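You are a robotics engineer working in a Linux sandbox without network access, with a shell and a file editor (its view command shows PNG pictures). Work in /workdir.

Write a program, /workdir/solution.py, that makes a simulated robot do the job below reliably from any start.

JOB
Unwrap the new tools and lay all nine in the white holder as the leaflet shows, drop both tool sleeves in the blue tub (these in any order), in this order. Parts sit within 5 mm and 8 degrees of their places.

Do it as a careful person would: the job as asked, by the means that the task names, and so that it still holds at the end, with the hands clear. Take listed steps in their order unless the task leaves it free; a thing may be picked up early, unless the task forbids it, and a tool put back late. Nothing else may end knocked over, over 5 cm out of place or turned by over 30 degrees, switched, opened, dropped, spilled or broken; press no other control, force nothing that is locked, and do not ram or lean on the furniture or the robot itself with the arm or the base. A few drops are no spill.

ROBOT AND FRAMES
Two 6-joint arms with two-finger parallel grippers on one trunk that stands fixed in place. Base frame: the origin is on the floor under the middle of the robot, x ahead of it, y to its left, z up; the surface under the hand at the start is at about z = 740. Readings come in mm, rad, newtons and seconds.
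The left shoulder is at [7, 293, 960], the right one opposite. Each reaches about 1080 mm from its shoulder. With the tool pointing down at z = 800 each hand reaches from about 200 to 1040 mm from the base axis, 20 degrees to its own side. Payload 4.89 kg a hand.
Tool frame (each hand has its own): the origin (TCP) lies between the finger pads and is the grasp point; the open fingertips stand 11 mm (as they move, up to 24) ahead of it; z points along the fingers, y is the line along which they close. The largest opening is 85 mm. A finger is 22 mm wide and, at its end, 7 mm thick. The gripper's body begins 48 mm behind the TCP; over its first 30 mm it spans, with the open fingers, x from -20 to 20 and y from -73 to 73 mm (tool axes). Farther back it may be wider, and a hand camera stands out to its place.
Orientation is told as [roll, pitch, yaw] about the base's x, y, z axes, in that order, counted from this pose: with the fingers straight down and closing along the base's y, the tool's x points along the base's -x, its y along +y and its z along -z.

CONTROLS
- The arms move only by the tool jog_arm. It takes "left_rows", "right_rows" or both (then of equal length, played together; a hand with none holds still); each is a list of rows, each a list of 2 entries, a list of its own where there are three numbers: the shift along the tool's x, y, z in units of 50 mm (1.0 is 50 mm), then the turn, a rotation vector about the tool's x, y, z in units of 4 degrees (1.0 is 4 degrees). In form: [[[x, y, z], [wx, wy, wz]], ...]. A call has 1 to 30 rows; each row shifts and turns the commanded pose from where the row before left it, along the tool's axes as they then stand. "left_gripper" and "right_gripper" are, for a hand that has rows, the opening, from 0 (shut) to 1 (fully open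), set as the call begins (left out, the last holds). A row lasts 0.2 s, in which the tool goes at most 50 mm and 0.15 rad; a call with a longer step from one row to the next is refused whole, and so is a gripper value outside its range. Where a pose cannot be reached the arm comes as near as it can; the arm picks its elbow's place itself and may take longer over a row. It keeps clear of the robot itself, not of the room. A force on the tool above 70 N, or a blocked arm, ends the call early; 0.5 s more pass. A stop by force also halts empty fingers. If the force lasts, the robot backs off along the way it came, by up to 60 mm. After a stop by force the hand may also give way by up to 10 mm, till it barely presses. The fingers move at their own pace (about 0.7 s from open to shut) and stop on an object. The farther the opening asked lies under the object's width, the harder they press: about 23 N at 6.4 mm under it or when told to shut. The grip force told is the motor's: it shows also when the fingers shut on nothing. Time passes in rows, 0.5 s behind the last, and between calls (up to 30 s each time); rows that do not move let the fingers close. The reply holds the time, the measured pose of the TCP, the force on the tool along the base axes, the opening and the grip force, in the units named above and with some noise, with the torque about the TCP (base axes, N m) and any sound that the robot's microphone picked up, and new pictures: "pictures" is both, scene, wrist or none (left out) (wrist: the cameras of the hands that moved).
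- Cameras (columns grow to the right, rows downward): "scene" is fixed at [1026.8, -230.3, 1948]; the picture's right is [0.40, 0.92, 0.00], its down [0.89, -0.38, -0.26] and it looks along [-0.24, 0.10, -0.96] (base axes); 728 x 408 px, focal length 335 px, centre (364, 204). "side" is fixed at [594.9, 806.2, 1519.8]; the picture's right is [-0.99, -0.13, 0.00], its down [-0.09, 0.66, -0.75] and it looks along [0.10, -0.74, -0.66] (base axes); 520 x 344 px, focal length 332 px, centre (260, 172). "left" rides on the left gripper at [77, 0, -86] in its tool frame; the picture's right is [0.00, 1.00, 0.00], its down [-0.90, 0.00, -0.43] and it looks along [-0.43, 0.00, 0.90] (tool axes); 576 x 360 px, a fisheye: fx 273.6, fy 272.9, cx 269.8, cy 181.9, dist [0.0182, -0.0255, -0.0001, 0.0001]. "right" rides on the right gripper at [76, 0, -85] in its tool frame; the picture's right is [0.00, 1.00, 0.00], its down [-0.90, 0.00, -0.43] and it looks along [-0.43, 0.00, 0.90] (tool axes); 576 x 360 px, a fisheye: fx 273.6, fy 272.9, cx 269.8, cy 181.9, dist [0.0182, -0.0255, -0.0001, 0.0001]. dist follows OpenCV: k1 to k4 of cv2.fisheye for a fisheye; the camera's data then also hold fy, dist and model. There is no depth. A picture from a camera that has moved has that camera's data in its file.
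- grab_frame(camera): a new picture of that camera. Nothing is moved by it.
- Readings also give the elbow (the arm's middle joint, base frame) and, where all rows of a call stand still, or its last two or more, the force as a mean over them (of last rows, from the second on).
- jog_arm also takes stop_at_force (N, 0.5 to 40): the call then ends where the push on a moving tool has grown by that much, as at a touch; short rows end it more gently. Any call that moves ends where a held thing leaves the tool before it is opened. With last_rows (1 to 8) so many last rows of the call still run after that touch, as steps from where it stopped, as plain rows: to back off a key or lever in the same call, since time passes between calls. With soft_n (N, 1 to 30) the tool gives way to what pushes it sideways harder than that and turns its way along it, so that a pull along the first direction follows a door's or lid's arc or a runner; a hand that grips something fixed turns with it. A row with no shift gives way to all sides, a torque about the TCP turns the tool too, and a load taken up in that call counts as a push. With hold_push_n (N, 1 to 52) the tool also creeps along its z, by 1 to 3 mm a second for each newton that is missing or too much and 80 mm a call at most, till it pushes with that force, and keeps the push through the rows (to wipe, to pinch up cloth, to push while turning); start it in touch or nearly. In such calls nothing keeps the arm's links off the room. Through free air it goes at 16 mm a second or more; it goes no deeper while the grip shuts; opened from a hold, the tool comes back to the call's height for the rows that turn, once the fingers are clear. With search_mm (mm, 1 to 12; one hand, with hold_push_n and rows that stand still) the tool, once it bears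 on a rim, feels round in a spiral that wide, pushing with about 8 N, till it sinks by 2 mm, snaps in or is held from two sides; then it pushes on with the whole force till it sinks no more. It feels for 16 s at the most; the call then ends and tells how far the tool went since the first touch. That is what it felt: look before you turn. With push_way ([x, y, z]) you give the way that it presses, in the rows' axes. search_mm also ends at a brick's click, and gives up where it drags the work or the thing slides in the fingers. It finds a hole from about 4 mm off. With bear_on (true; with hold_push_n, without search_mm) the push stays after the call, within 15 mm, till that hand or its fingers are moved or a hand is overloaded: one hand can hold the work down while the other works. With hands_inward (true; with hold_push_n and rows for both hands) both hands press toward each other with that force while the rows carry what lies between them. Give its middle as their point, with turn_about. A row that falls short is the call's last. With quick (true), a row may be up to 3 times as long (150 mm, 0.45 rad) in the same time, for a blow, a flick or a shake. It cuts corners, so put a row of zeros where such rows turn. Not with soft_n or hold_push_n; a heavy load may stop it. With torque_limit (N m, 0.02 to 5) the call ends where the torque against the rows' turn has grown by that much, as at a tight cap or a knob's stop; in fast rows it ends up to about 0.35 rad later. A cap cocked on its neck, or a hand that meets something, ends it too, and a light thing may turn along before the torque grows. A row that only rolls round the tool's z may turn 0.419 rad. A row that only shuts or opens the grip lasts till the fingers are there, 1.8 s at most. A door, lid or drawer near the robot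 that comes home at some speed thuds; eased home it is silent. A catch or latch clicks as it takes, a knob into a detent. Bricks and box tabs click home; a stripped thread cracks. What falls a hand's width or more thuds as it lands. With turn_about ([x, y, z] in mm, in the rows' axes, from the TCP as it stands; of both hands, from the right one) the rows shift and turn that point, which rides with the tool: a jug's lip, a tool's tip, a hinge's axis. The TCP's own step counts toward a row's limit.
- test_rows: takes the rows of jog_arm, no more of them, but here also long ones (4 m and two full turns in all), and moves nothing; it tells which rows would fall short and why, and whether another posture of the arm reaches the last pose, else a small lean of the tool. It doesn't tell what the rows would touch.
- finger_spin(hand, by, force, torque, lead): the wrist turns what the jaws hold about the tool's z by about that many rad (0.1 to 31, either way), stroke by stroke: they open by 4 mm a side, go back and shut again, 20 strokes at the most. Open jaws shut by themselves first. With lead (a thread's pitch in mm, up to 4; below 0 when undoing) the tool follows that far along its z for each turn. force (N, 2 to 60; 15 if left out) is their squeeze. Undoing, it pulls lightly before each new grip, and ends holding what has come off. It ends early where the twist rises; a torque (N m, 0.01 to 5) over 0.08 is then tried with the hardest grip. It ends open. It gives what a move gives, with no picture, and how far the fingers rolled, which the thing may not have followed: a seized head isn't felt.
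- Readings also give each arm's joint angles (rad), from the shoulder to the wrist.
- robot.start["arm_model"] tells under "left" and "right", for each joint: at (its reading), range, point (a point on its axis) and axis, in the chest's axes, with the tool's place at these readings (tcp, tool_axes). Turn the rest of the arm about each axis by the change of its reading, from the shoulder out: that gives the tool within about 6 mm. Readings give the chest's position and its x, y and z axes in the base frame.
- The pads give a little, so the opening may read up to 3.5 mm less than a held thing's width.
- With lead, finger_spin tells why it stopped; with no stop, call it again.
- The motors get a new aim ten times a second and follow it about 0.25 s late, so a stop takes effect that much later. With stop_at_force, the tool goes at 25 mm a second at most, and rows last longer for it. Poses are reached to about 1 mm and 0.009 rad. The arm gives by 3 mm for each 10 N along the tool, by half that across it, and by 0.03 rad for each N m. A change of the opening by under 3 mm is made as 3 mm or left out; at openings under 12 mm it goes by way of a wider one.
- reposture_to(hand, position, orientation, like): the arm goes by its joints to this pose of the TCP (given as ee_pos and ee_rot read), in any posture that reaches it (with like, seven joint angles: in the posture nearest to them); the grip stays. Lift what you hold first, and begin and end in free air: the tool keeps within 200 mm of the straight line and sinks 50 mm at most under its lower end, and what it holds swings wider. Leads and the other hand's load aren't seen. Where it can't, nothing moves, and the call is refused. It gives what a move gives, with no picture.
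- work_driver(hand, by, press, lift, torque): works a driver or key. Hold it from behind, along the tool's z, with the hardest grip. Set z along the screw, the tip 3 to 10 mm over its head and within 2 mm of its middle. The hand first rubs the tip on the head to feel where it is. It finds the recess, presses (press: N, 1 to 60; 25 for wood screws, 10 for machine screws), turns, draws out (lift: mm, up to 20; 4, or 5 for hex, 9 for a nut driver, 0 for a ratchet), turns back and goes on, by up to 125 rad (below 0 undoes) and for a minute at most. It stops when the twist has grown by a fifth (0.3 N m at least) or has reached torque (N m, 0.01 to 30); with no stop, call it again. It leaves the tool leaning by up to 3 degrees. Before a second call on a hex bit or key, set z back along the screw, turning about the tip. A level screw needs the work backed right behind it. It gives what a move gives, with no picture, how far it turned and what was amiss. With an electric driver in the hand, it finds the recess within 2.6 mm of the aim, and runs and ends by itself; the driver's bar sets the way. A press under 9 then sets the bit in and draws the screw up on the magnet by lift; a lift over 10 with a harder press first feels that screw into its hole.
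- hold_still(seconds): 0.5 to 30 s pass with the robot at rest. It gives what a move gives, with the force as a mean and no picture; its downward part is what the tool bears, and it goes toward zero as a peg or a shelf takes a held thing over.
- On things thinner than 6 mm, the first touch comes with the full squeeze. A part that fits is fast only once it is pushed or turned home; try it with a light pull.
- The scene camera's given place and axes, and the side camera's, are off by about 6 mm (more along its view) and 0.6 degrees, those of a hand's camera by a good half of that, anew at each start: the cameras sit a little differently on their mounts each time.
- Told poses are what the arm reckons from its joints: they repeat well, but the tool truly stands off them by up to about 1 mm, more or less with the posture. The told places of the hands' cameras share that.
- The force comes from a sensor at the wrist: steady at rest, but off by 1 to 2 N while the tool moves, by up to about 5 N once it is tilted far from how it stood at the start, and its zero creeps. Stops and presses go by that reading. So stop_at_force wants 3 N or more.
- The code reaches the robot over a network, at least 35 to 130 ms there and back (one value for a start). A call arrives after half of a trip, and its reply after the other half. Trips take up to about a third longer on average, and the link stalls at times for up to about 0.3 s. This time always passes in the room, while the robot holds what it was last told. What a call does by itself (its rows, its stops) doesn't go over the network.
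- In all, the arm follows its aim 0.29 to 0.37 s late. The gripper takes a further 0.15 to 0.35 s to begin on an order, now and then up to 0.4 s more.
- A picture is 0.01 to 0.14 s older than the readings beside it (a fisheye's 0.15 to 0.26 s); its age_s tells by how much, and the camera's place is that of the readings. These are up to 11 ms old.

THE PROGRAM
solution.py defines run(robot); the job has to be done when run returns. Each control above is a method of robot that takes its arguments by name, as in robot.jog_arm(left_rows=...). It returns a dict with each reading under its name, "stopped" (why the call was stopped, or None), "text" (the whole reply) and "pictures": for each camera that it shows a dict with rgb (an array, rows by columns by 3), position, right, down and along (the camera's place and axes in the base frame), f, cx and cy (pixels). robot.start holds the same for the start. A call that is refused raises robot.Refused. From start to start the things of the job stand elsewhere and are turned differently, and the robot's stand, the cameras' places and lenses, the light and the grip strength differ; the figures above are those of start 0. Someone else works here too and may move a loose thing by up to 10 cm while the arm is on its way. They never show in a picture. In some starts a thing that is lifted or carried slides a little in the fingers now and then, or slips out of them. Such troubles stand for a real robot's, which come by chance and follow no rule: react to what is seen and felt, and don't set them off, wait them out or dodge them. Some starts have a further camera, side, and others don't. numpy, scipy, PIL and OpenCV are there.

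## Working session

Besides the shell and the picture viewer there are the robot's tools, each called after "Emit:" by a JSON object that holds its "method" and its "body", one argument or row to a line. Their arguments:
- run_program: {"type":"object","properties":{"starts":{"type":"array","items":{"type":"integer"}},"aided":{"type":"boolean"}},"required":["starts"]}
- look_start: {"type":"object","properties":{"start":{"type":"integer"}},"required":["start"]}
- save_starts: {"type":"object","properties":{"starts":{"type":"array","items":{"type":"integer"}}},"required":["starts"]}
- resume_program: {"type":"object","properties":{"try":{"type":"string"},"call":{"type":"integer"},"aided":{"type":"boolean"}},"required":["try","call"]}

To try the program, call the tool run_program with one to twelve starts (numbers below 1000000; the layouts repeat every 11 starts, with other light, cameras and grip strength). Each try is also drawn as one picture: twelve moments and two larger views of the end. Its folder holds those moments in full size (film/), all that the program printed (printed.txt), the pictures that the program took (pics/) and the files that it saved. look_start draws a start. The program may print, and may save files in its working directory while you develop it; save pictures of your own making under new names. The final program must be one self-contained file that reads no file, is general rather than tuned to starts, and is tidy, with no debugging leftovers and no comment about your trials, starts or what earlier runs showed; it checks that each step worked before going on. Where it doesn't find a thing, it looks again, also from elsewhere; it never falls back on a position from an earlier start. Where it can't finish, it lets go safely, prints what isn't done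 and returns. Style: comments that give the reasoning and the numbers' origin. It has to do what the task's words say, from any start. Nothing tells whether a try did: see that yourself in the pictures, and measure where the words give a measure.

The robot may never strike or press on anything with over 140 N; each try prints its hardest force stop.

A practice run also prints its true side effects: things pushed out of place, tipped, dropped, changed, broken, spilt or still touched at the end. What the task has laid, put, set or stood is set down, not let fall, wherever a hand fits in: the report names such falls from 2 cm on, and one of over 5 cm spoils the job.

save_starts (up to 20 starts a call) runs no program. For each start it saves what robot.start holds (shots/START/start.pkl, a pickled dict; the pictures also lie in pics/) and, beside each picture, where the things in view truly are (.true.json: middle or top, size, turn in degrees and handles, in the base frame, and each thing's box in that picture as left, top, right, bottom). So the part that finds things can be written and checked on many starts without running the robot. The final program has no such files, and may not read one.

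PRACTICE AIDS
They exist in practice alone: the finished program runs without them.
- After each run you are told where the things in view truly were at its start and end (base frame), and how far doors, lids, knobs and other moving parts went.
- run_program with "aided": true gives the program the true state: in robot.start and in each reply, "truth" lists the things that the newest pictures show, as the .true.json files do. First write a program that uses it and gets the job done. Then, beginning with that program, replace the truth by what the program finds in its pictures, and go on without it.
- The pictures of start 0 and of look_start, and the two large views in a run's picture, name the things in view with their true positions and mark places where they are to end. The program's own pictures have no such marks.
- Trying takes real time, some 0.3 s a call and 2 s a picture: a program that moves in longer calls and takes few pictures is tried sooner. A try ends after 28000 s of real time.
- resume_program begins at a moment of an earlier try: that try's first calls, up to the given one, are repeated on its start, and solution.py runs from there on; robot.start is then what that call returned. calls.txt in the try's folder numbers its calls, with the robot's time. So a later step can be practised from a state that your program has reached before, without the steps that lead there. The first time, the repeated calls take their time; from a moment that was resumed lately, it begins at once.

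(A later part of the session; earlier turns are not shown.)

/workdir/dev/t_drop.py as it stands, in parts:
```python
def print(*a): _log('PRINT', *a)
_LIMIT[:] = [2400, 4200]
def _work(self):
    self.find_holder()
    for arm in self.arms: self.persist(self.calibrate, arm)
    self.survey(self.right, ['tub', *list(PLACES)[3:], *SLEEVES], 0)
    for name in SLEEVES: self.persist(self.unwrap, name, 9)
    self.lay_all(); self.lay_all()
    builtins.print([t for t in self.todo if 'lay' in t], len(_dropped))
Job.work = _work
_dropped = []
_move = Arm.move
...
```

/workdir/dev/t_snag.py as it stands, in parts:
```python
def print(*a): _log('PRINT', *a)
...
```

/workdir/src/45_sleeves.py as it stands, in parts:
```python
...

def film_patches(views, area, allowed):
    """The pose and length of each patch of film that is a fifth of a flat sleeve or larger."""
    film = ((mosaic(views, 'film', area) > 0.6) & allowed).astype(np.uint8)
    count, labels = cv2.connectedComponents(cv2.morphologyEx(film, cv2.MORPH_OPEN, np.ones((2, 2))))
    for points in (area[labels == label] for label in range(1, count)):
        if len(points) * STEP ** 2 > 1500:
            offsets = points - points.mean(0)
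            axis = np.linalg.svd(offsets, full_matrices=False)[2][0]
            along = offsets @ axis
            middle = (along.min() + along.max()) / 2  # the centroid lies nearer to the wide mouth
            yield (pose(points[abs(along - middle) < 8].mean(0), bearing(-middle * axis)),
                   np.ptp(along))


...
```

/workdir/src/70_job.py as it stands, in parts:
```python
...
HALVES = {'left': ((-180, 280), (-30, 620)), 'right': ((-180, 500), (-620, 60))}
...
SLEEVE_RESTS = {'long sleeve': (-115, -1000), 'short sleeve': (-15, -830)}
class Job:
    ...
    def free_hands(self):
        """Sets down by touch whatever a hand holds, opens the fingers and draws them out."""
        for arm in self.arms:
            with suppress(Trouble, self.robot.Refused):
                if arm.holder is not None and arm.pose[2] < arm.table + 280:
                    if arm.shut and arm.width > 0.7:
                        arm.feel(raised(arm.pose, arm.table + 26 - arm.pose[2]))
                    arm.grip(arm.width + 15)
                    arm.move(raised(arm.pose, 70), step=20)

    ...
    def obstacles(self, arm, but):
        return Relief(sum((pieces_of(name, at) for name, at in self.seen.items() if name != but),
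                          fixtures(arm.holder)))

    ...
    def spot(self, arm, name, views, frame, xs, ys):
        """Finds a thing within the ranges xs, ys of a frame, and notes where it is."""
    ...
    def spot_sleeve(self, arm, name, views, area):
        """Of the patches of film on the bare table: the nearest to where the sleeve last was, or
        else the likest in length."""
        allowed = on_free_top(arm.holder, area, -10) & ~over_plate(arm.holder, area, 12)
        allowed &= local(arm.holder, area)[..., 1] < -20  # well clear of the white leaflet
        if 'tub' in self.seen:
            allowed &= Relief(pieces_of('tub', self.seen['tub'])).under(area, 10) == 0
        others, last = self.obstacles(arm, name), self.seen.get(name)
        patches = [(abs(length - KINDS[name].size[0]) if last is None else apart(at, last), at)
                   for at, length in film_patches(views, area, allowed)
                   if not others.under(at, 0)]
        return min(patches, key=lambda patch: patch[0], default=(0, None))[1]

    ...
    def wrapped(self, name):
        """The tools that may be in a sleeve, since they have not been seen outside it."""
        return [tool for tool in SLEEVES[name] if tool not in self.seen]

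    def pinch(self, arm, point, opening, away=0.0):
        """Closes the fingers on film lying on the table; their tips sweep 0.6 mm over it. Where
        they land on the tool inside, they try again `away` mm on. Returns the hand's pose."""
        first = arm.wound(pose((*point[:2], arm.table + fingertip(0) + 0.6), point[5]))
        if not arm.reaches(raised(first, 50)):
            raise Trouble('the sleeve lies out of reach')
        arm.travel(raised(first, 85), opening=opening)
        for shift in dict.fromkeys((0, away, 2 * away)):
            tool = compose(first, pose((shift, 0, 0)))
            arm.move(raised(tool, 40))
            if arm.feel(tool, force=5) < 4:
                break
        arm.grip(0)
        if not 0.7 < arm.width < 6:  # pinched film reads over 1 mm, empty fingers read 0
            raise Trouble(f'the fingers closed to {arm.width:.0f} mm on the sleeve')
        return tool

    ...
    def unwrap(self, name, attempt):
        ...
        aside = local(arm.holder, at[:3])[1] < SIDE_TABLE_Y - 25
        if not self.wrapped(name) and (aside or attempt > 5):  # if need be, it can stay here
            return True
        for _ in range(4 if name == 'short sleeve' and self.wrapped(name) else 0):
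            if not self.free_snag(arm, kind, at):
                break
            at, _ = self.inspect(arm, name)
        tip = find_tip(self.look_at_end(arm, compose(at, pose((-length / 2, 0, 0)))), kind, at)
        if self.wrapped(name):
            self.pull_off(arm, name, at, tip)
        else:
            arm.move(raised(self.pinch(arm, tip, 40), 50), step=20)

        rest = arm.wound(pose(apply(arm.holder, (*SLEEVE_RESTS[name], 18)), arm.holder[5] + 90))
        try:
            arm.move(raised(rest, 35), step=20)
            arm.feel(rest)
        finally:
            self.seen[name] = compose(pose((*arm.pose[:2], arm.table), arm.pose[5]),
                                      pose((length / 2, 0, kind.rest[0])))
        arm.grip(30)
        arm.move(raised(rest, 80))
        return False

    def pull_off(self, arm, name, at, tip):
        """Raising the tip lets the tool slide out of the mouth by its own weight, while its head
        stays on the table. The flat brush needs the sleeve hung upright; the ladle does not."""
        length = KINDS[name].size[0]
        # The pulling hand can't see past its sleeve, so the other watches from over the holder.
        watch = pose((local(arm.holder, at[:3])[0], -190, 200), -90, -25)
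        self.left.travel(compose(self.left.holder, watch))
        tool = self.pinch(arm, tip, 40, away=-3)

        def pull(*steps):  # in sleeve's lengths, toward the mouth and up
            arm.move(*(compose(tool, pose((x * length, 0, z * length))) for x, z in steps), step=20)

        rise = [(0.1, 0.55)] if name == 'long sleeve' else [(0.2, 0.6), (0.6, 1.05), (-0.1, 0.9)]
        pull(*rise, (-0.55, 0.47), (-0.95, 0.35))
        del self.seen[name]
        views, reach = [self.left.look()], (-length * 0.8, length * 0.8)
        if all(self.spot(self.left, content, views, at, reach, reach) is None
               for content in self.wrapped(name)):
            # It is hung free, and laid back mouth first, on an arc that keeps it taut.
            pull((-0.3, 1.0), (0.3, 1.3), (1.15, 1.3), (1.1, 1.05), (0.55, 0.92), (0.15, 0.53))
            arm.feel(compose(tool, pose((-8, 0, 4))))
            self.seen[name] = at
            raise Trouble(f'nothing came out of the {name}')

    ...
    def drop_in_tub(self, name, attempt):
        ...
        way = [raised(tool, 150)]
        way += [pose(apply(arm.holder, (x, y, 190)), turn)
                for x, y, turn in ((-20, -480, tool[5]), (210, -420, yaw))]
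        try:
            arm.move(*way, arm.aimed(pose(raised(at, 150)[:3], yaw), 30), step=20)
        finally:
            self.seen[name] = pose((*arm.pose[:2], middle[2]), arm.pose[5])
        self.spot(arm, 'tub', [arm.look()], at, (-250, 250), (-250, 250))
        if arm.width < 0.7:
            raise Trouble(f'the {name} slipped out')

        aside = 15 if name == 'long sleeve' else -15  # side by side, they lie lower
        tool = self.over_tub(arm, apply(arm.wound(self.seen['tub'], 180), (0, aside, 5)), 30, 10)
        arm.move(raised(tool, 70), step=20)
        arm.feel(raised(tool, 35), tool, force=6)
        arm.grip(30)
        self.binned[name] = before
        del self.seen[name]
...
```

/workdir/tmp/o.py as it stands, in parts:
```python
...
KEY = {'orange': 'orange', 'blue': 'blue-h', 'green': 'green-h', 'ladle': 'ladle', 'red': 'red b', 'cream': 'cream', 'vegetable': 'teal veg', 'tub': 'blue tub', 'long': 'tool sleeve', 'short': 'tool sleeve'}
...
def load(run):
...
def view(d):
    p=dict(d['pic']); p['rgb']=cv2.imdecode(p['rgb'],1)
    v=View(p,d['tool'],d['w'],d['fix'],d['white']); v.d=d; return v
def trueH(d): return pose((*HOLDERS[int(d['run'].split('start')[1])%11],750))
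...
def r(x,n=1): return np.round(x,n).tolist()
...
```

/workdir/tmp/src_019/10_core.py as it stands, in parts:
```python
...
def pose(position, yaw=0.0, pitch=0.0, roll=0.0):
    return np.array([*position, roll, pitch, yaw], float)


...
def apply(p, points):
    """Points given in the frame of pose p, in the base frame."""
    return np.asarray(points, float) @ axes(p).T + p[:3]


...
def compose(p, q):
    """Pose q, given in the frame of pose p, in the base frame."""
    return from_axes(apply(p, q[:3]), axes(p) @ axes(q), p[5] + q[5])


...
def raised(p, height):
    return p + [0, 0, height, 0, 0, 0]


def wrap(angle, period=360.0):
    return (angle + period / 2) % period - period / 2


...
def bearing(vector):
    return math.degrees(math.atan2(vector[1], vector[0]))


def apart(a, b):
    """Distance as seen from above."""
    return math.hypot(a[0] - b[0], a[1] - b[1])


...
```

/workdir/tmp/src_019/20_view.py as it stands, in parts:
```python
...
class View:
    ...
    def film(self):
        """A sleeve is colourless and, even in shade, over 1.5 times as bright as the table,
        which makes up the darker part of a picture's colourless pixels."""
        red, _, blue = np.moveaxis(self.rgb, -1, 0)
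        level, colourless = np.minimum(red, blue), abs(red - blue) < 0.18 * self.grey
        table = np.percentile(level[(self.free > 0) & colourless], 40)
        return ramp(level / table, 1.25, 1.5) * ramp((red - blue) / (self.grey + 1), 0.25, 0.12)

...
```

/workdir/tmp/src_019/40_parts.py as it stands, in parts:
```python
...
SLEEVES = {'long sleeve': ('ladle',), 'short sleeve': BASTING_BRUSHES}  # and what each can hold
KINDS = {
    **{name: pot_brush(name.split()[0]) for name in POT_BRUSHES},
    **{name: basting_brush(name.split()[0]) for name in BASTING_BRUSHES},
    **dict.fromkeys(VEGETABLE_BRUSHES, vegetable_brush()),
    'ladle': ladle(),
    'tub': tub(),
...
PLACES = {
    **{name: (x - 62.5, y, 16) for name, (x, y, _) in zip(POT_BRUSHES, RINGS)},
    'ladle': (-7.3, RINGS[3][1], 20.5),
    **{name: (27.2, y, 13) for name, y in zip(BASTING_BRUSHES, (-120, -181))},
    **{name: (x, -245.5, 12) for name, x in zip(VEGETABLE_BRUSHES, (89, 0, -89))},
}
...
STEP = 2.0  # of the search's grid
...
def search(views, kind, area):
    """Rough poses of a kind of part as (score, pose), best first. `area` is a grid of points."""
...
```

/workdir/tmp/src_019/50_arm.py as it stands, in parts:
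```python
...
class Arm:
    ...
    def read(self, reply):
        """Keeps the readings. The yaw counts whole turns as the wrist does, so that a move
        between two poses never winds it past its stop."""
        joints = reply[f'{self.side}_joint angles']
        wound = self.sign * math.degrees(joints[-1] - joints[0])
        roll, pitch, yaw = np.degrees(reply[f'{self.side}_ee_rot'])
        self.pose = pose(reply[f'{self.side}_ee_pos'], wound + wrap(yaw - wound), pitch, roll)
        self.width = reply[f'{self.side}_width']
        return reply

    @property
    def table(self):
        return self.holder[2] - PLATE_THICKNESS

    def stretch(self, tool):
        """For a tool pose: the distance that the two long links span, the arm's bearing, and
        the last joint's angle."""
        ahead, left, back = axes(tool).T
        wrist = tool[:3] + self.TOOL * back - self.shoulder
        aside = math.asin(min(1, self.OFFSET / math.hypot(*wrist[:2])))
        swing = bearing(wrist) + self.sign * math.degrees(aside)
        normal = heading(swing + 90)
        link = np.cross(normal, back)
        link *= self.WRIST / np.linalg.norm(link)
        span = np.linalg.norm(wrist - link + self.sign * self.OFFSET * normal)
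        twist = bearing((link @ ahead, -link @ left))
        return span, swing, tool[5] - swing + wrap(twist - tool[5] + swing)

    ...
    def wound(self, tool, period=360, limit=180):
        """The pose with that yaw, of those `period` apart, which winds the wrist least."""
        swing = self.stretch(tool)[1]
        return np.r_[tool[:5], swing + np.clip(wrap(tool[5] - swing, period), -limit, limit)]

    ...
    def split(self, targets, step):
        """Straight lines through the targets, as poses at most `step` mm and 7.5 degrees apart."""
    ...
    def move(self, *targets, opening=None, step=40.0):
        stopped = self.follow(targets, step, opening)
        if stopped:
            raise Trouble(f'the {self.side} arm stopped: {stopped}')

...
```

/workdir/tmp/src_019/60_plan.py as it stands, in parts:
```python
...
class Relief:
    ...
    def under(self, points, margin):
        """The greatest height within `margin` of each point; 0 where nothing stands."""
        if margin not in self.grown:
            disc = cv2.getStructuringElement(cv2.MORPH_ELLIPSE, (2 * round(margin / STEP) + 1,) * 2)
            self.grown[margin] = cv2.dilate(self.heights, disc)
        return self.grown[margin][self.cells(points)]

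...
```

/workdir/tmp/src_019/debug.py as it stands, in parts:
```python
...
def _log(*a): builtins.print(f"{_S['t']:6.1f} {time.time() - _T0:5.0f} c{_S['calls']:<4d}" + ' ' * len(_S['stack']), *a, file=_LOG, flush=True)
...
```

View /workdir/tmp/a.png

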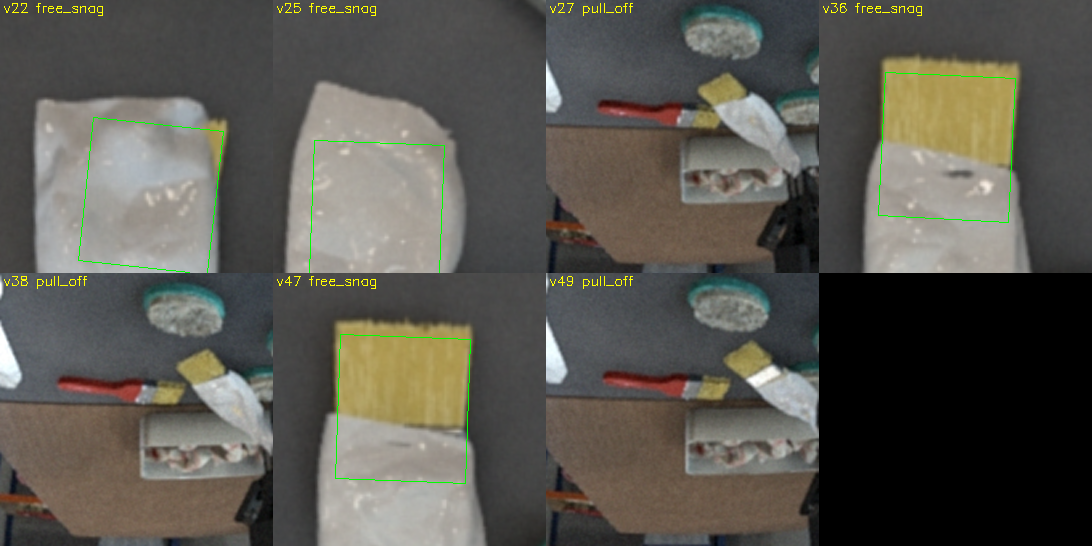

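```bash
cd /workdir && cp -r src tmp/src_021 && python3 - <<'E'
def sub(p,a,b):
    s=open(p).read(); assert s.count(a)==1,(p,a,s.count(a)); open(p,'w').write(s.replace(a,b))
J='src/70_job.py'; S='src/45_sleeves.py'
sub(S,'''def film_patches(views, area, allowed):
    """The pose and length of each patch of film that is a fifth of a flat sleeve or larger."""''',
'''def film_patches(views, area, allowed, bare):
    """The pose and length of each patch of film. Steel and bristles can look like film, so it
    must cover a fifth of a flat sleeve's area where the table is otherwise `bare`."""''')
sub(S,'''    for points in (area[labels == label] for label in range(1, count)):
        if len(points) * STEP ** 2 > 1500:
''','''    for patch in (labels == label for label in range(1, count)):
        if (patch & bare).sum() * STEP ** 2 > 1500:
            points = area[patch]
''')
sub(J,'''        others, last = self.obstacles(arm, name), self.seen.get(name)
        patches = [(abs(length - KINDS[name].size[0]) if last is None else apart(at, last), at)
                   for at, length in film_patches(views, area, allowed)
                   if not others.under(at, 0)]
''','''        bare, last = self.obstacles(arm, name).under(area, 8) == 0, self.seen.get(name)
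        patches = [(abs(length - KINDS[name].size[0]) if last is None else apart(at, last), at)
                   for at, length in film_patches(views, area, allowed, bare)]
''')
E
cat > tmp/t_spot.py <<'E'
# re-run spot_sleeve offline on logged inspections; print those that differ from the log
exec(open('/workdir/tmp/o.py').read())
import re
class R: pass
R.start=pickle.load(open('/workdir/shots/0/start.pkl','rb')); J=Job(R); tot=0
for run in [r_.split('/')[-1] for p in sys.argv[1].split(',') for r_ in sorted(glob.glob(f'/workdir/runs/{p}*'))]:
    D=load(run); vs=[]; mode=None; seen={}
    for l in open(f'/workdir/runs/{run}/log.txt'):
        m=re.search(r'> survey right \((.*)\) (\d)',l)
        if m: vs=[]; mode=int(m[2]); names=m[1].split(',')
        m=re.search(r'view v(\d+)',l)
        if m:
            d=D[int(m[1])]
            if d['stack'][-1:]==['survey']:
                vs.append(d); seen={k:v for k,v in d['seen'].items() if k not in names}
            else: vs=[d]; mode=None; seen=dict(d['seen'])
        m=re.search(r'spot (.*?) (None|\[.*?\])',l)
        if not m: continue
        name=m[1]; old=None if m[2]=='None' else np.array(eval(m[2]))
        if name in SLEEVES:
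            arm=J.right; arm.holder=vs[0]['H']; J.seen=dict(seen); V=[view(d) for d in vs]; tot+=1
            if mode is None:
                last=seen[name]; re_=120+KINDS[name].size[0]/2; at=J.spot(arm,name,V,last,(-re_,re_),(-re_,re_))
            else:
                xs,ys=HALVES['right']; at=J.spot(arm,name,V,arm.holder,xs,(-1050,ys[1]) if mode else ys)
            if (at is None)!=(old is None) or (at is not None and apart(at,old)>3):
                print(run,name,'v',vs[0]['n'],'survey' if mode is not None else '',old if old is None else r(old[[0,1,5]],0),'->',at if at is None else r(at[[0,1,5]],0),[t['centre'][:2] for t in vs[-1]['truth'] if 'sleeve' in t['name']])
        if old is not None: seen[name]=old
print(tot)
E
time python3 tmp/t_spot.py 019,020,021 | cut -c1-200
```

```text
020_start251 short sleeve v 48  None -> [601.0, -437.0, 90.0] [[568.0, -454.0], [641.0, -438.0]]
020_start251 short sleeve v 49 survey None -> [599.0, -448.0, 93.0] [[568.0, -454.0], [641.0, -438.0]]
020_start251 short sleeve v 54 survey None -> [598.0, -454.0, 87.0] [[568.0, -454.0], [641.0, -438.0]]
020_start251 short sleeve v 61 survey None -> [600.0, -449.0, 91.0] [[568.0, -454.0], [641.0, -438.0]]
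021_start207 short sleeve v 55  None -> [741.0, -468.0, 145.0] [[563.0, -455.0], [736.0, -468.0]]
021_start207 short sleeve v 56 survey None -> [762.0, -480.0, 144.0] [[563.0, -455.0], [736.0, -468.0]]
021_start207 short sleeve v 61 survey None -> [740.0, -465.0, 147.0] [[563.0, -455.0], [736.0, -468.0]]
021_start207 short sleeve v 68 survey None -> [766.0, -481.0, 143.0] [[563.0, -455.0], [736.0, -468.0]]
225
real	0m16.553s
user	0m15.349s
sys	0m1.176s
```

```bash
cd /workdir && python3 - <<'E'
def sub(p,a,b):
    s=open(p).read(); assert s.count(a)==1,(p,a,s.count(a)); open(p,'w').write(s.replace(a,b))
J='src/70_job.py'; A='src/50_arm.py'
sub(A,'''    def stretch(self, tool):''','''    @property
    def holding(self):
        """Empty fingers shut to 0; one layer of film reads about 0.7 mm, and two about 1.5."""
        return self.shut and self.width > 0.3

    def stretch(self, tool):''')
sub(J,"if arm.shut and arm.width > 0.7:","if arm.holding:")
sub(J,"        if not 0.7 < arm.width < 6:  # pinched film reads over 1 mm, empty fingers read 0\n","        if not arm.holding or arm.width > 6:\n")
sub(J,"        if arm.width < 0.7:\n","        if not arm.holding:\n")
sub(J,'''        if self.wrapped(name):
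            self.pull_off(arm, name, at, tip)
        else:
            arm.move(raised(self.pinch(arm, tip, 40), 50), step=20)

        rest = arm.wound(pose(apply(arm.holder, (*SLEEVE_RESTS[name], 18)), arm.holder[5] + 90))
        try:
''','''        rest = arm.wound(pose(apply(arm.holder, (*SLEEVE_RESTS[name], 18)), arm.holder[5] + 90))
        if self.wrapped(name):
            self.pull_off(arm, name, at, tip, rest)
        else:
            arm.move(raised(self.pinch(arm, tip, 40), 50), step=20)
        try:
''')
sub(J,"def pull_off(self, arm, name, at, tip):","def pull_off(self, arm, name, at, tip, rest):")
sub(J,'''
        def pull(*steps):  # in sleeve's lengths, toward the mouth and up
            arm.move(*(compose(tool, pose((x * length, 0, z * length))) for x, z in steps), step=20)
''','''        backward = pose(tool[:3], bearing(tool - rest))

        def pull(*steps):
            """Steps are in sleeve's lengths: toward the mouth (or back toward the rest), and up."""
            arm.move(*(pose(apply(tool if x > 0 else backward, (x * length, 0, z * length)), tool[5])
                       for x, z in steps), step=20)
''')
E
awk 'length>100{print FILENAME": "FNR": "length}' src/[0-9]*.py
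```

```text
src/70_job.py: 423: 101
```

```bash
cd /workdir && python3 - <<'E'
def sub(p,a,b):
    s=open(p).read(); assert s.count(a)==1,(p,a,s.count(a)); open(p,'w').write(s.replace(a,b))
J='src/70_job.py'
sub(J,'''            arm.move(*(pose(apply(tool if x > 0 else backward, (x * length, 0, z * length)), tool[5])
                       for x, z in steps), step=20)
''','''            way = [apply(tool if x > 0 else backward, (x * length, 0, z * length)) for x, z in steps]
            arm.move(*(pose(point, tool[5]) for point in way), step=20)
''')
sub(J,'''            way = [apply(tool if x > 0 else backward, (x * length, 0, z * length)) for x, z in steps]''','''            way = [apply(tool if x > 0 else back, (x * length, 0, z * length)) for x, z in steps]''')
sub(J,"backward = pose(","back = pose(")
s=open('dev/t_drop.py').read()
s=s[:s.index('def _work')]+s[s.index('_dropped = []'):]
s=s.replace("_LIMIT[:] = [2400, 4200]","_LIMIT[:] = [2800, 6000]").replace("def print(*a): _log('PRINT', *a)","def print(*a):\n    _log('PRINT', *a)\n    if not a[0].startswith('Trying'): builtins.print(a[0][:200], len(_dropped))")
open('dev/t_drop.py','w').write(s)
E
./mk.sh dev dev/t_drop.py; awk 'length>100{print FILENAME": "FNR": "length}' src/[0-9]*.py
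cat > tmp/check.py <<'E'
"""check.py RUNPREFIX : true end state from the last truths in data.pkl (aided runs)"""
exec(open('/workdir/tmp/o.py').read())
for run in [r_.split('/')[-1] for p in sys.argv[1].split(',') for r_ in sorted(glob.glob(f'/workdir/runs/{p}*'))]:
    D=load(run); H=trueH(D[0]); out=[]; worst=np.zeros(3)
    for name,p in PLACES.items():
        P=compose(H,pose(p)); best=None
        for d in D[::-1]:
            T=[t for t in d['truth'] if KEY[name.split()[0]] in t['name']]
            if len(T)>=(3 if 'veg' in name else 1): best=min(T,key=lambda t:apart(t['centre'],P)); break
        e=np.array([np.linalg.norm(best['centre']-P[:3]),abs(wrap(best['yaw'],KINDS[name].period)),best['tilt']]); worst=np.maximum(worst,e)
        if e[0]>4 or e[1]>5 or e[2]>5: out.append(f"{name[:5]} {best['centre']} y{best['yaw']} t{best['tilt']}")
    print(run,r(worst),out)
E
python3 tmp/check.py 019
```

```text
1642 solution.py
019_start200 [2.0, 0.0, 0.0] []
019_start201 [2.4, 1.0, 0.0] []
019_start202 [2.4, 1.0, 0.0] []
019_start203 [2.4, 1.0, 0.0] []
019_start204 [1.5, 0.0, 0.0] []
019_start205 [1.8, 1.0, 0.0] []
019_start206 [1.8, 0.0, 0.0] []
019_start207 [2.4, 1.0, 180.0] ['cream [683.0, -194.0, 763.0] y1.0 t180']
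019_start208 [2.8, 1.0, 0.0] []
019_start209 [2.4, 1.0, 0.0] []
019_start210 [1.5, 1.0, 0.0] []
```

Emit:
{"method": "run_program", "body": {
  "starts": [400,401,402,403,404,405,406,407,408,409,410],
  "aided": true
}}

```text
start 400: the program ran to its end; ended at 1126 s after 712 calls; force stops 0; side effects: none; picture: runs/022_start400/film.png
truly, at the start (base frame, mm): blue-handled pot brush middle [505.0, 470.0, 754.0], turned 88.0 degrees; green-handled pot brush middle [617.0, 519.0, 754.0], turned 89.0 degrees; orange-handled pot brush middle [807.0, 458.0, 754.0], turned 95.0 degrees; gravy ladle middle [513.0, -342.0, 746.0], turned 90.0 degrees; cream basting brush middle [615.0, -307.0, 746.0], turned 85.0 degrees; red basting brush middle [698.0, -314.0, 746.0], turned 91.0 degrees; teal vegetable brush middle [929.0, -277.0, 752.0], turned 167.0 degrees; teal vegetable brush middle [791.0, -356.0, 752.0], turned 78.0 degrees; teal vegetable brush middle [738.0, -458.0, 752.0], turned -88.0 degrees; tool sleeve middle [513.0, -355.0, 746.0]; blue tub middle [936.0, -146.0, 777.0], turned -176.0 degrees; tool sleeve middle [613.0, -325.0, 745.0]
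truly, at the end (base frame, mm): blue-handled pot brush middle [609.0, 217.0, 766.0], turned 2.0 degrees; green-handled pot brush middle [608.0, 119.0, 766.0], turned -1.0 degrees; orange-handled pot brush middle [607.0, 311.0, 766.0], turned 0.0 degrees; gravy ladle middle [597.0, 34.0, 771.0], turned 0.0 degrees; cream basting brush middle [635.0, -93.0, 763.0], turned 1.0 degrees; red basting brush middle [632.0, -33.0, 763.0], turned 0.0 degrees; teal vegetable brush middle [605.0, -157.0, 762.0], turned -180.0 degrees; teal vegetable brush middle [516.0, -157.0, 762.0], turned -1.0 degrees; teal vegetable brush middle [695.0, -158.0, 762.0], turned 0.0 degrees; tool sleeve middle [952.0, -129.0, 757.0]; blue tub middle [936.0, -146.0, 777.0], turned -176.0 degrees; tool sleeve middle [955.0, -163.0, 760.0]; tea towel middle [792.0, -618.0, 760.0], its own corners [[904.0, -693.0, 769.0], [904.0, -544.0, 745.0], [691.0, -544.0, 745.0], [682.0, -689.0, 764.0]], 25% lying open; white towel tub middle [793.0, -620.0, 765.0], turned -90.0 degrees
All done. 6

start 401: the program ran to its end; ended at 994 s after 636 calls; force stops 0; side effects: none; picture: runs/022_start401/film.png
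truly, at the start (base frame, mm): blue-handled pot brush middle [609.0, 498.0, 754.0], turned 94.0 degrees; green-handled pot brush middle [734.0, 533.0, 754.0], turned 98.0 degrees; orange-handled pot brush middle [849.0, 514.0, 754.0], turned 92.0 degrees; gravy ladle middle [613.0, -343.0, 746.0], turned 90.0 degrees; cream basting brush middle [744.0, -458.0, 746.0], turned -170.0 degrees; red basting brush middle [785.0, -307.0, 746.0], turned 100.0 degrees; teal vegetable brush middle [937.0, -293.0, 752.0], turned -7.0 degrees; teal vegetable brush middle [885.0, -462.0, 752.0], turned -179.0 degrees; teal vegetable brush middle [968.0, -370.0, 752.0], turned 175.0 degrees; tool sleeve middle [613.0, -355.0, 746.0]; blue tub middle [1081.0, -132.0, 777.0], turned 160.0 degrees; tool sleeve middle [713.0, -325.0, 745.0]
truly, at the end (base frame, mm): blue-handled pot brush middle [709.0, 213.0, 766.0], turned -1.0 degrees; green-handled pot brush middle [708.0, 119.0, 766.0], turned 0.0 degrees; orange-handled pot brush middle [708.0, 311.0, 766.0], turned 0.0 degrees; gravy ladle middle [699.0, 32.0, 770.0], turned 0.0 degrees; cream basting brush middle [733.0, -95.0, 763.0], turned 0.0 degrees; red basting brush middle [730.0, -33.0, 763.0], turned 0.0 degrees; teal vegetable brush middle [615.0, -157.0, 762.0], turned 1.0 degrees; teal vegetable brush middle [793.0, -158.0, 762.0], turned -180.0 degrees; teal vegetable brush middle [704.0, -158.0, 762.0], turned -180.0 degrees; tool sleeve middle [1111.0, -129.0, 757.0]; blue tub middle [1081.0, -132.0, 777.0], turned 160.0 degrees; tool sleeve middle [1084.0, -163.0, 759.0]
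All done. 6

start 402: the program ran to its end; ended at 1134 s after 689 calls; force stops 0; side effects: none; picture: runs/022_start402/film.png
truly, at the start (base frame, mm): blue-handled pot brush middle [653.0, 348.0, 754.0], turned 91.0 degrees; green-handled pot brush middle [788.0, 346.0, 754.0], turned 96.0 degrees; orange-handled pot brush middle [913.0, 312.0, 754.0], turned 97.0 degrees; gravy ladle middle [663.0, -492.0, 746.0], turned 90.0 degrees; red basting brush middle [867.0, -469.0, 746.0], turned 73.0 degrees; teal vegetable brush middle [1041.0, -552.0, 752.0], turned 174.0 degrees; teal vegetable brush middle [1004.0, -437.0, 752.0], turned 172.0 degrees; teal vegetable brush middle [957.0, -554.0, 752.0], turned 96.0 degrees; tool sleeve middle [663.0, -505.0, 746.0]; blue tub middle [1112.0, -251.0, 777.0], turned -154.0 degrees; tool sleeve middle [763.0, -482.0, 745.0]
truly, at the end (base frame, mm): blue-handled pot brush middle [759.0, 66.0, 766.0], turned 2.0 degrees; green-handled pot brush middle [759.0, -31.0, 766.0], turned 0.0 degrees; orange-handled pot brush middle [758.0, 165.0, 766.0], turned 4.0 degrees; gravy ladle middle [749.0, -116.0, 770.0], turned 1.0 degrees; cream basting brush middle [782.0, -245.0, 763.0], turned 0.0 degrees; red basting brush middle [780.0, -183.0, 763.0], turned 0.0 degrees; teal vegetable brush middle [667.0, -307.0, 762.0], turned -179.0 degrees; teal vegetable brush middle [755.0, -308.0, 762.0], turned 179.0 degrees; teal vegetable brush middle [844.0, -308.0, 762.0], turned -180.0 degrees; tool sleeve middle [1112.0, -236.0, 755.0]; blue tub middle [1112.0, -251.0, 777.0], turned -154.0 degrees; tool sleeve middle [1117.0, -278.0, 761.0]
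All done. 5

start 403: the program ran to its end; ended at 1196 s after 754 calls; force stops 0; side effects: none; picture: runs/022_start403/film.png
truly, at the start (base frame, mm): blue-handled pot brush middle [661.0, 581.0, 754.0], turned 82.0 degrees; green-handled pot brush middle [784.0, 591.0, 754.0], turned 96.0 degrees; orange-handled pot brush middle [900.0, 530.0, 754.0], turned 94.0 degrees; gravy ladle middle [663.0, -292.0, 746.0], turned 90.0 degrees; cream basting brush middle [765.0, -245.0, 746.0], turned 94.0 degrees; red basting brush middle [894.0, -197.0, 746.0], turned 176.0 degrees; teal vegetable brush middle [1046.0, -198.0, 752.0], turned -36.0 degrees; teal vegetable brush middle [1021.0, -314.0, 752.0], turned 174.0 degrees; teal vegetable brush middle [890.0, -320.0, 752.0], turned -16.0 degrees; tool sleeve middle [663.0, -305.0, 746.0]; blue tub middle [982.0, -2.0, 777.0], turned -91.0 degrees; tool sleeve middle [762.0, -274.0, 746.0]; tea towel middle [941.0, -568.0, 760.0], its own corners [[1054.0, -643.0, 769.0], [1054.0, -494.0, 745.0], [841.0, -494.0, 745.0], [832.0, -639.0, 764.0]], 25% lying open; white towel tub middle [943.0, -570.0, 765.0], turned -90.0 degrees
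truly, at the end (base frame, mm): blue-handled pot brush middle [758.0, 269.0, 766.0], turned 4.0 degrees; green-handled pot brush middle [759.0, 170.0, 766.0], turned 0.0 degrees; orange-handled pot brush middle [758.0, 365.0, 766.0], turned 4.0 degrees; gravy ladle middle [748.0, 83.0, 770.0], turned 1.0 degrees; cream basting brush middle [783.0, -44.0, 763.0], turned 0.0 degrees; red basting brush middle [782.0, 17.0, 763.0], turned 0.0 degrees; teal vegetable brush middle [666.0, -107.0, 762.0], turned 0.0 degrees; teal vegetable brush middle [754.0, -107.0, 762.0], turned -179.0 degrees; teal vegetable brush middle [844.0, -107.0, 762.0], turned 0.0 degrees; tool sleeve middle [986.0, 3.0, 758.0]; blue tub middle [982.0, -2.0, 777.0], turned -91.0 degrees; tool sleeve middle [1010.0, 10.0, 775.0]
All done. 7

start 404: the program ran to its end; ended at 972 s after 629 calls; force stops 0; side effects: none; picture: runs/022_start404/film.png
truly, at the start (base frame, mm): blue-handled pot brush middle [556.0, 398.0, 754.0], turned 101.0 degrees; green-handled pot brush middle [687.0, 375.0, 754.0], turned 84.0 degrees; orange-handled pot brush middle [799.0, 414.0, 754.0], turned 92.0 degrees; gravy ladle middle [563.0, -442.0, 746.0], turned 90.0 degrees; cream basting brush middle [946.0, -401.0, 746.0], turned -84.0 degrees; red basting brush middle [694.0, -562.0, 746.0], turned 16.0 degrees; teal vegetable brush middle [746.0, -371.0, 752.0], turned 176.0 degrees; teal vegetable brush middle [824.0, -467.0, 752.0], turned 26.0 degrees; teal vegetable brush middle [940.0, -554.0, 752.0], turned 54.0 degrees; tool sleeve middle [563.0, -455.0, 746.0]; blue tub middle [891.0, -165.0, 777.0], turned -93.0 degrees; tool sleeve middle [663.0, -424.0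, 745.0]; tea towel middle [842.0, -718.0, 760.0], its own corners [[954.0, -793.0, 769.0], [954.0, -644.0, 745.0], [741.0, -644.0, 745.0], [732.0, -789.0, 764.0]], 25% lying open; white towel tub middle [843.0, -720.0, 765.0], turned -90.0 degrees
truly, at the end (base frame, mm): blue-handled pot brush middle [659.0, 115.0, 766.0], turned 0.0 degrees; green-handled pot brush middle [658.0, 19.0, 766.0], turned 0.0 degrees; orange-handled pot brush middle [659.0, 211.0, 766.0], turned 0.0 degrees; gravy ladle middle [650.0, -67.0, 770.0], turned 0.0 degrees; cream basting brush middle [683.0, -194.0, 763.0], turned 0.0 degrees; red basting brush middle [682.0, -133.0, 763.0], turned 0.0 degrees; teal vegetable brush middle [744.0, -259.0, 762.0], turned -180.0 degrees; teal vegetable brush middle [654.0, -258.0, 762.0], turned 0.0 degrees; teal vegetable brush middle [565.0, -258.0, 762.0], turned 1.0 degrees; tool sleeve middle [870.0, -144.0, 755.0]; blue tub middle [891.0, -165.0, 777.0], turned -93.0 degrees; tool sleeve middle [932.0, -161.0, 760.0]
All done. 5

start 405: the program ran to its end; ended at 1223 s after 777 calls; force stops 0; side effects: none; picture: runs/022_start405/film.png
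truly, at the start (base frame, mm): blue-handled pot brush middle [555.0, 376.0, 754.0], turned 86.0 degrees; green-handled pot brush middle [690.0, 386.0, 754.0], turned 89.0 degrees; orange-handled pot brush middle [811.0, 381.0, 754.0], turned 90.0 degrees; gravy ladle middle [563.0, -442.0, 746.0], turned 90.0 degrees; cream basting brush middle [667.0, -422.0, 746.0], turned 84.0 degrees; red basting brush middle [702.0, -564.0, 746.0], turned -11.0 degrees; teal vegetable brush middle [764.0, -403.0, 752.0], turned 160.0 degrees; teal vegetable brush middle [888.0, -445.0, 752.0], turned -134.0 degrees; teal vegetable brush middle [878.0, -544.0, 752.0], turned 171.0 degrees; tool sleeve middle [563.0, -455.0, 746.0]; blue tub middle [1012.0, -184.0, 777.0], turned 51.0 degrees; tool sleeve middle [665.0, -427.0, 746.0]
truly, at the end (base frame, mm): blue-handled pot brush middle [658.0, 116.0, 766.0], turned 1.0 degrees; green-handled pot brush middle [659.0, 20.0, 766.0], turned 0.0 degrees; orange-handled pot brush middle [658.0, 211.0, 766.0], turned 0.0 degrees; gravy ladle middle [648.0, -68.0, 771.0], turned 0.0 degrees; cream basting brush middle [683.0, -195.0, 763.0], turned 0.0 degrees; red basting brush middle [681.0, -134.0, 763.0], turned -1.0 degrees; teal vegetable brush middle [743.0, -259.0, 762.0], turned -179.0 degrees; teal vegetable brush middle [566.0, -258.0, 762.0], turned 180.0 degrees; teal vegetable brush middle [656.0, -259.0, 762.0], turned -179.0 degrees; tool sleeve middle [1023.0, -169.0, 755.0]; blue tub middle [1012.0, -184.0, 777.0], turned 51.0 degrees; tool sleeve middle [1036.0, -187.0, 766.0]
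All done. 7

start 406: the program ran to its end; ended at 900 s after 546 calls; force stops 0; side effects: none; picture: runs/022_start406/film.png
truly, at the start (base frame, mm): blue-handled pot brush middle [573.0, 485.0, 754.0], turned 92.0 degrees; green-handled pot brush middle [693.0, 513.0, 754.0], turned 87.0 degrees; orange-handled pot brush middle [803.0, 490.0, 754.0], turned 85.0 degrees; gravy ladle middle [563.0, -343.0, 746.0], turned 90.0 degrees; cream basting brush middle [753.0, -448.0, 746.0], turned 3.0 degrees; red basting brush middle [738.0, -313.0, 746.0], turned 86.0 degrees; teal vegetable brush middle [822.0, -247.0, 752.0], turned -82.0 degrees; teal vegetable brush middle [913.0, -248.0, 752.0], turned -164.0 degrees; teal vegetable brush middle [905.0, -444.0, 752.0], turned 102.0 degrees; tool sleeve middle [563.0, -355.0, 746.0]; blue tub middle [890.0, -55.0, 777.0], turned -90.0 degrees; tool sleeve middle [663.0, -325.0, 745.0]; tea towel middle [841.0, -618.0, 760.0], its own corners [[954.0, -693.0, 769.0], [954.0, -544.0, 745.0], [740.0, -544.0, 745.0], [732.0, -689.0, 764.0]], 25% lying open; white towel tub middle [843.0, -620.0, 765.0], turned -90.0 degrees
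truly, at the end (base frame, mm): blue-handled pot brush middle [659.0, 216.0, 766.0], turned 0.0 degrees; green-handled pot brush middle [659.0, 119.0, 766.0], turned 0.0 degrees; orange-handled pot brush middle [659.0, 311.0, 766.0], turned 0.0 degrees; gravy ladle middle [651.0, 33.0, 770.0], turned -1.0 degrees; cream basting brush middle [682.0, -95.0, 763.0], turned 0.0 degrees; red basting brush middle [681.0, -34.0, 763.0], turned -1.0 degrees; teal vegetable brush middle [655.0, -159.0, 762.0], turned 0.0 degrees; teal vegetable brush middle [745.0, -159.0, 762.0], turned -180.0 degrees; teal vegetable brush middle [567.0, -159.0, 762.0], turned 180.0 degrees; tool sleeve middle [874.0, -41.0, 762.0]; blue tub middle [890.0, -55.0, 777.0], turned -90.0 degrees; tool sleeve middle [912.0, -47.0, 762.0]; tea towel middle [841.0, -618.0, 760.0], its own corners [[954.0, -693.0, 769.0], [954.0, -544.0, 745.0], [740.0, -544.0, 745.0], [732.0, -689.0, 764.0]], 25% lying open
All done. 2

start 407: the program ran to its end; ended at 1154 s after 720 calls; force stops 0; side effects: none; picture: runs/022_start407/film.png
truly, at the start (base frame, mm): blue-handled pot brush middle [620.0, 330.0, 754.0], turned 87.0 degrees; green-handled pot brush middle [740.0, 350.0, 754.0], turned 90.0 degrees; orange-handled pot brush middle [882.0, 369.0, 754.0], turned 84.0 degrees; gravy ladle middle [613.0, -493.0, 746.0], turned 90.0 degrees; cream basting brush middle [709.0, -440.0, 746.0], turned 89.0 degrees; red basting brush middle [785.0, -510.0, 746.0], turned 84.0 degrees; teal vegetable brush middle [941.0, -345.0, 752.0], turned 175.0 degrees; teal vegetable brush middle [895.0, -474.0, 752.0], turned -117.0 degrees; teal vegetable brush middle [1063.0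, -536.0, 752.0], turned 40.0 degrees; tool sleeve middle [613.0, -505.0, 746.0]; blue tub middle [1054.0, -187.0, 777.0], turned -163.0 degrees; tool sleeve middle [713.0, -475.0, 746.0]
truly, at the end (base frame, mm): blue-handled pot brush middle [709.0, 65.0, 766.0], turned 0.0 degrees; green-handled pot brush middle [709.0, -32.0, 766.0], turned 0.0 degrees; orange-handled pot brush middle [708.0, 160.0, 766.0], turned 0.0 degrees; gravy ladle middle [699.0, -116.0, 770.0], turned 0.0 degrees; cream basting brush middle [733.0, -243.0, 763.0], turned 0.0 degrees; red basting brush middle [731.0, -183.0, 763.0], turned 0.0 degrees; teal vegetable brush middle [704.0, -308.0, 762.0], turned -180.0 degrees; teal vegetable brush middle [793.0, -309.0, 762.0], turned -179.0 degrees; teal vegetable brush middle [616.0, -308.0, 762.0], turned 0.0 degrees; tool sleeve middle [1057.0, -171.0, 756.0]; blue tub middle [1054.0, -187.0, 777.0], turned -163.0 degrees; tool sleeve middle [1081.0, -189.0, 763.0]
All done. 8

start 408: the program ran to its end; ended at 1085 s after 702 calls; force stops 0; side effects: none; picture: runs/022_start408/film.png
truly, at the start (base frame, mm): blue-handled pot brush middle [567.0, 490.0, 754.0], turned 89.0 degrees; green-handled pot brush middle [683.0, 519.0, 754.0], turned 82.0 degrees; orange-handled pot brush middle [810.0, 521.0, 754.0], turned 87.0 degrees; gravy ladle middle [563.0, -342.0, 746.0], turned 90.0 degrees; red basting brush middle [738.0, -344.0, 746.0], turned 84.0 degrees; teal vegetable brush middle [841.0, -271.0, 752.0], turned 25.0 degrees; teal vegetable brush middle [920.0, -478.0, 752.0], turned 164.0 degrees; teal vegetable brush middle [749.0, -470.0, 752.0], turned -178.0 degrees; tool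 sleeve middle [563.0, -355.0, 746.0]; blue tub middle [1020.0, -62.0, 777.0], turned -12.0 degrees; tool sleeve middle [663.0, -324.0, 745.0]; tea towel middle [842.0, -618.0, 760.0], its own corners [[954.0, -693.0, 769.0], [954.0, -544.0, 745.0], [741.0, -544.0, 745.0], [732.0, -689.0, 764.0]], 25% lying open; white towel tub middle [843.0, -620.0, 765.0], turned -90.0 degrees
truly, at the end (base frame, mm): blue-handled pot brush middle [658.0, 216.0, 766.0], turned 0.0 degrees; green-handled pot brush middle [658.0, 120.0, 766.0], turned 0.0 degrees; orange-handled pot brush middle [658.0, 311.0, 766.0], turned 0.0 degrees; gravy ladle middle [650.0, 33.0, 770.0], turned -1.0 degrees; cream basting brush middle [683.0, -94.0, 763.0], turned 0.0 degrees; red basting brush middle [682.0, -33.0, 763.0], turned 0.0 degrees; teal vegetable brush middle [566.0, -158.0, 762.0], turned 1.0 degrees; teal vegetable brush middle [655.0, -159.0, 762.0], turned 180.0 degrees; teal vegetable brush middle [743.0, -159.0, 762.0], turned 180.0 degrees; tool sleeve middle [1033.0, -48.0, 761.0]; blue tub middle [1020.0, -62.0, 777.0], turned -12.0 degrees; tool sleeve middle [1017.0, -79.0, 762.0]; tea towel middle [842.0, -618.0, 760.0], its own corners [[954.0, -693.0, 769.0], [954.0, -544.0, 745.0], [741.0, -544.0, 745.0], [732.0, -689.0, 764.0]], 25% lying open
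All done. 6

start 409: the program ran to its end; ended at 1039 s after 633 calls; force stops 0; side effects: none; picture: runs/022_start409/film.png
truly, at the start (base frame, mm): blue-handled pot brush middle [611.0, 526.0, 754.0], turned 98.0 degrees; green-handled pot brush middle [729.0, 492.0, 754.0], turned 89.0 degrees; orange-handled pot brush middle [853.0, 483.0, 754.0], turned 86.0 degrees; gravy ladle middle [613.0, -342.0, 746.0], turned 90.0 degrees; cream basting brush middle [712.0, -301.0, 746.0], turned 86.0 degrees; red basting brush middle [828.0, -292.0, 746.0], turned 77.0 degrees; teal vegetable brush middle [1009.0, -241.0, 752.0], turned -53.0 degrees; teal vegetable brush middle [936.0, -418.0, 752.0], turned -29.0 degrees; teal vegetable brush middle [767.0, -450.0, 752.0], turned 169.0 degrees; tool sleeve middle [613.0, -355.0, 746.0]; blue tub middle [931.0, -37.0, 777.0], turned -90.0 degrees; tool sleeve middle [713.0, -324.0, 745.0]
truly, at the end (base frame, mm): blue-handled pot brush middle [709.0, 216.0, 766.0], turned 1.0 degrees; green-handled pot brush middle [710.0, 119.0, 766.0], turned 0.0 degrees; orange-handled pot brush middle [707.0, 312.0, 766.0], turned 1.0 degrees; gravy ladle middle [701.0, 33.0, 770.0], turned 0.0 degrees; cream basting brush middle [733.0, -95.0, 763.0], turned 0.0 degrees; red basting brush middle [730.0, -33.0, 763.0], turned -1.0 degrees; teal vegetable brush middle [704.0, -159.0, 762.0], turned 0.0 degrees; teal vegetable brush middle [615.0, -158.0, 762.0], turned 0.0 degrees; teal vegetable brush middle [794.0, -159.0, 762.0], turned 180.0 degrees; tool sleeve middle [902.0, -27.0, 756.0]; blue tub middle [931.0, -37.0, 777.0], turned -90.0 degrees; tool sleeve middle [950.0, -20.0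, 761.0]
All done. 6

start 410: the program ran to its end; ended at 1148 s after 711 calls; force stops 0; side effects: none; picture: runs/022_start410/film.png
truly, at the start (base frame, mm): blue-handled pot brush middle [673.0, 591.0, 754.0], turned 88.0 degrees; green-handled pot brush middle [786.0, 546.0, 754.0], turned 84.0 degrees; orange-handled pot brush middle [917.0, 496.0, 754.0], turned 85.0 degrees; gravy ladle middle [663.0, -293.0, 746.0], turned 90.0 degrees; cream basting brush middle [902.0, -433.0, 746.0], turned 8.0 degrees; red basting brush middle [827.0, -249.0, 746.0], turned 87.0 degrees; teal vegetable brush middle [930.0, -197.0, 752.0], turned -174.0 degrees; teal vegetable brush middle [1024.0, -260.0, 752.0], turned 102.0 degrees; teal vegetable brush middle [1056.0, -389.0, 752.0], turned -134.0 degrees; tool sleeve middle [663.0, -305.0, 746.0]; blue tub middle [1039.0, -9.0, 777.0], turned -100.0 degrees; tool sleeve middle [763.0, -275.0, 745.0]
truly, at the end (base frame, mm): blue-handled pot brush middle [760.0, 266.0, 766.0], turned 0.0 degrees; green-handled pot brush middle [759.0, 169.0, 766.0], turned 0.0 degrees; orange-handled pot brush middle [758.0, 358.0, 766.0], turned -3.0 degrees; gravy ladle middle [747.0, 83.0, 771.0], turned 0.0 degrees; cream basting brush middle [783.0, -45.0, 763.0], turned 0.0 degrees; red basting brush middle [781.0, 17.0, 763.0], turned 0.0 degrees; teal vegetable brush middle [844.0, -109.0, 762.0], turned 180.0 degrees; teal vegetable brush middle [754.0, -108.0, 762.0], turned 180.0 degrees; teal vegetable brush middle [666.0, -108.0, 762.0], turned 180.0 degrees; tool sleeve middle [1035.0, 13.0, 758.0]; blue tub middle [1039.0, -9.0, 777.0], turned -100.0 degrees; tool sleeve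 middle [1068.0, -9.0, 761.0]
All done. 7
```

```bash
cd /workdir && cp -r src tmp/src_022; python3 tmp/check.py 022; for a in "402 orange" "403 blue" "403 orange" "410 orange"; do set -- $a; echo "== $a"; python3 tmp/story.py 022_start$1 "$2 pot" 9 | cut -c1-230; done; grep -hE "FORCE|SOUND" runs/022*/log.txt | cut -c1-140 | head; grep -h "PRINT Trying" runs/022*/log.txt | sed -E 's/.*PRINT //' | cut -c1-70 | sort | uniq -c | sort -rn
```

```text
022_start400 [3.0, 2.0, 0.0] []
022_start401 [2.6, 1.0, 0.0] []
022_start402 [3.8, 4.0, 0.0] []
022_start403 [3.8, 4.0, 0.0] []
022_start404 [2.4, 1.0, 180.0] ['cream [683.0, -194.0, 763.0] y0.0 t180']
022_start405 [1.6, 1.0, 0.0] []
022_start406 [3.4, 1.0, 0.0] []
022_start407 [1.8, 1.0, 0.0] []
022_start408 [2.4, 1.0, 0.0] []
022_start409 [3.4, 1.0, 0.0] []
022_start410 [3.2, 3.0, 0.0] []
== 402 orange
202s c112 #0 survey seen[913,312,753,0,-4,97]E[0,0,0,0,0] seen[913,311,753,0,-4,97]E[0,0,0,0,0] v33 pick[913,311,767,0,0,97] f1 g17.9 f7
249s c135 #1 seen[758,160,767,0,0,-0]E[0,0,1,0,-0] v35
901s c531 #0 seen[759,164,766,0,0,3]E[1,0,0,0,-0] v115
1066s c632 #0 seen[758,164,765,0,0,3]E[0,0,0,0,-0] v142
== 403 blue
298s c183 #0 seen[660,581,752,0,-4,81]E[0,0,-1,0,-0] v44 pick[660,581,766,0,0,81] f0 g17.5 DROP 
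318s c193 #1 seen[651,419,760,-1,0,61]E[1,1,1,1,0] seen[650,418,760,-2,0,61]E[0,1,1,1,0] v47 FETCH pick[650,418,778,0,0,61] f1 g18.0 f11
347s c213 #2 seen[650,538,752,0,-4,61]E[-1,0,-1,0,0] v49 pick[650,538,766,0,0,61] f0 g18.0 f7
372s c226 #3 seen[757,265,766,0,0,-0]E[0,0,0,0,-0] v51
974s c604 #0 seen[758,269,767,0,0,4]E[0,0,1,0,-0] v125
1136s c704 #0 seen[758,268,766,0,0,4]E[0,0,0,0,0] v151
== 403 orange
184s c112 #0 survey seen[899,533,752,0,-4,94]E[3,0,-1,0,0] seen[899,529,752,0,-4,94]E[0,0,-1,0,0] v33 pick[899,529,766,0,0,94] f0 g17.5 DROP 
222s c132 #1 seen[809,424,760,-3,0,37]E[0,0,1,0,0] seen[808,423,760,-1,0,37]E[0,0,1,1,0] v36 FETCH pick[808,423,778,0,0,37] f0 g18.0 !the left arm stopped: stopped in ro
246s c150 #2 seen[828,461,759,0,0,35]E[0,0,1,1,-0] v38 FETCH pick[828,461,773,0,0,35] f0 g18.0 f11
270s c164 #3 seen[857,550,752,0,-4,81]E[0,1,-1,0,0] v40 pick[857,550,766,0,0,81] f0 g17.5 f8
292s c177 #4 seen[757,361,766,0,0,0]E[0,0,0,0,0] v42
963s c597 #0 seen[758,365,766,0,0,3]E[0,0,0,0,-0] v123
1125s c697 #0 seen[758,365,767,0,0,3]E[0,0,1,0,-0] v149
== 410 orange
173s c105 #0 survey seen[917,495,753,0,-4,84]E[0,0,0,0,-0] seen[916,496,753,0,-4,85]E[0,0,0,0,0] v31 pick[916,496,767,0,0,85] f1 g17.5 !the left arm stopped: stopped in ro
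208s c124 #1 seen[912,491,755,-4,-3,85]E[0,1,1,0,-0] v32 FETCH pick[912,491,769,0,0,85] f0 g17.8 DROP 
230s c137 #2 seen[915,488,757,4,-5,117]E[1,0,3,-1,-0] v34 FETCH pick[915,488,771,0,0,-62] f0 g17.8 f12
256s c151 #3 seen[914,487,753,0,-4,117]E[0,0,0,0,-0] v36 pick[914,487,767,0,0,117] f0 g17.5 f8
284s c164 #4 seen[758,362,766,0,0,0]E[0,0,0,0,0] v38
915s c555 #0 seen[757,358,766,0,0,-2]E[0,0,0,0,0] v113
1082s c654 #0 seen[757,358,766,0,0,-2]E[0,0,0,0,0] v139
     62 Trying again: test drop
      5 Trying again: the right arm stopped: stopped in row 5 (right hand): th
      3 Trying again: the right arm stopped: stopped in row 7 (right hand): th
      2 Trying again: the left arm stopped: stopped in row 5 (left hand): the 
      1 Trying again: the right arm stopped: stopped in row 19 (right hand): t
      1 Trying again: the right arm stopped: stopped in row 17 (right hand): t
      1 Trying again: the right arm stopped: stopped in row 1 (right hand): th
      1 Trying again: the left arm stopped: stopped in row 7 (left hand): the 
      1 Trying again: the left arm stopped: stopped in row 12 (left hand): the
      1 Trying again: the fingers did not get hold of the vegetable brush 3
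      1 Trying again: the fingers did not get hold of the vegetable brush 1
      1 Trying again: the fingers did not get hold of the cream basting brush
```

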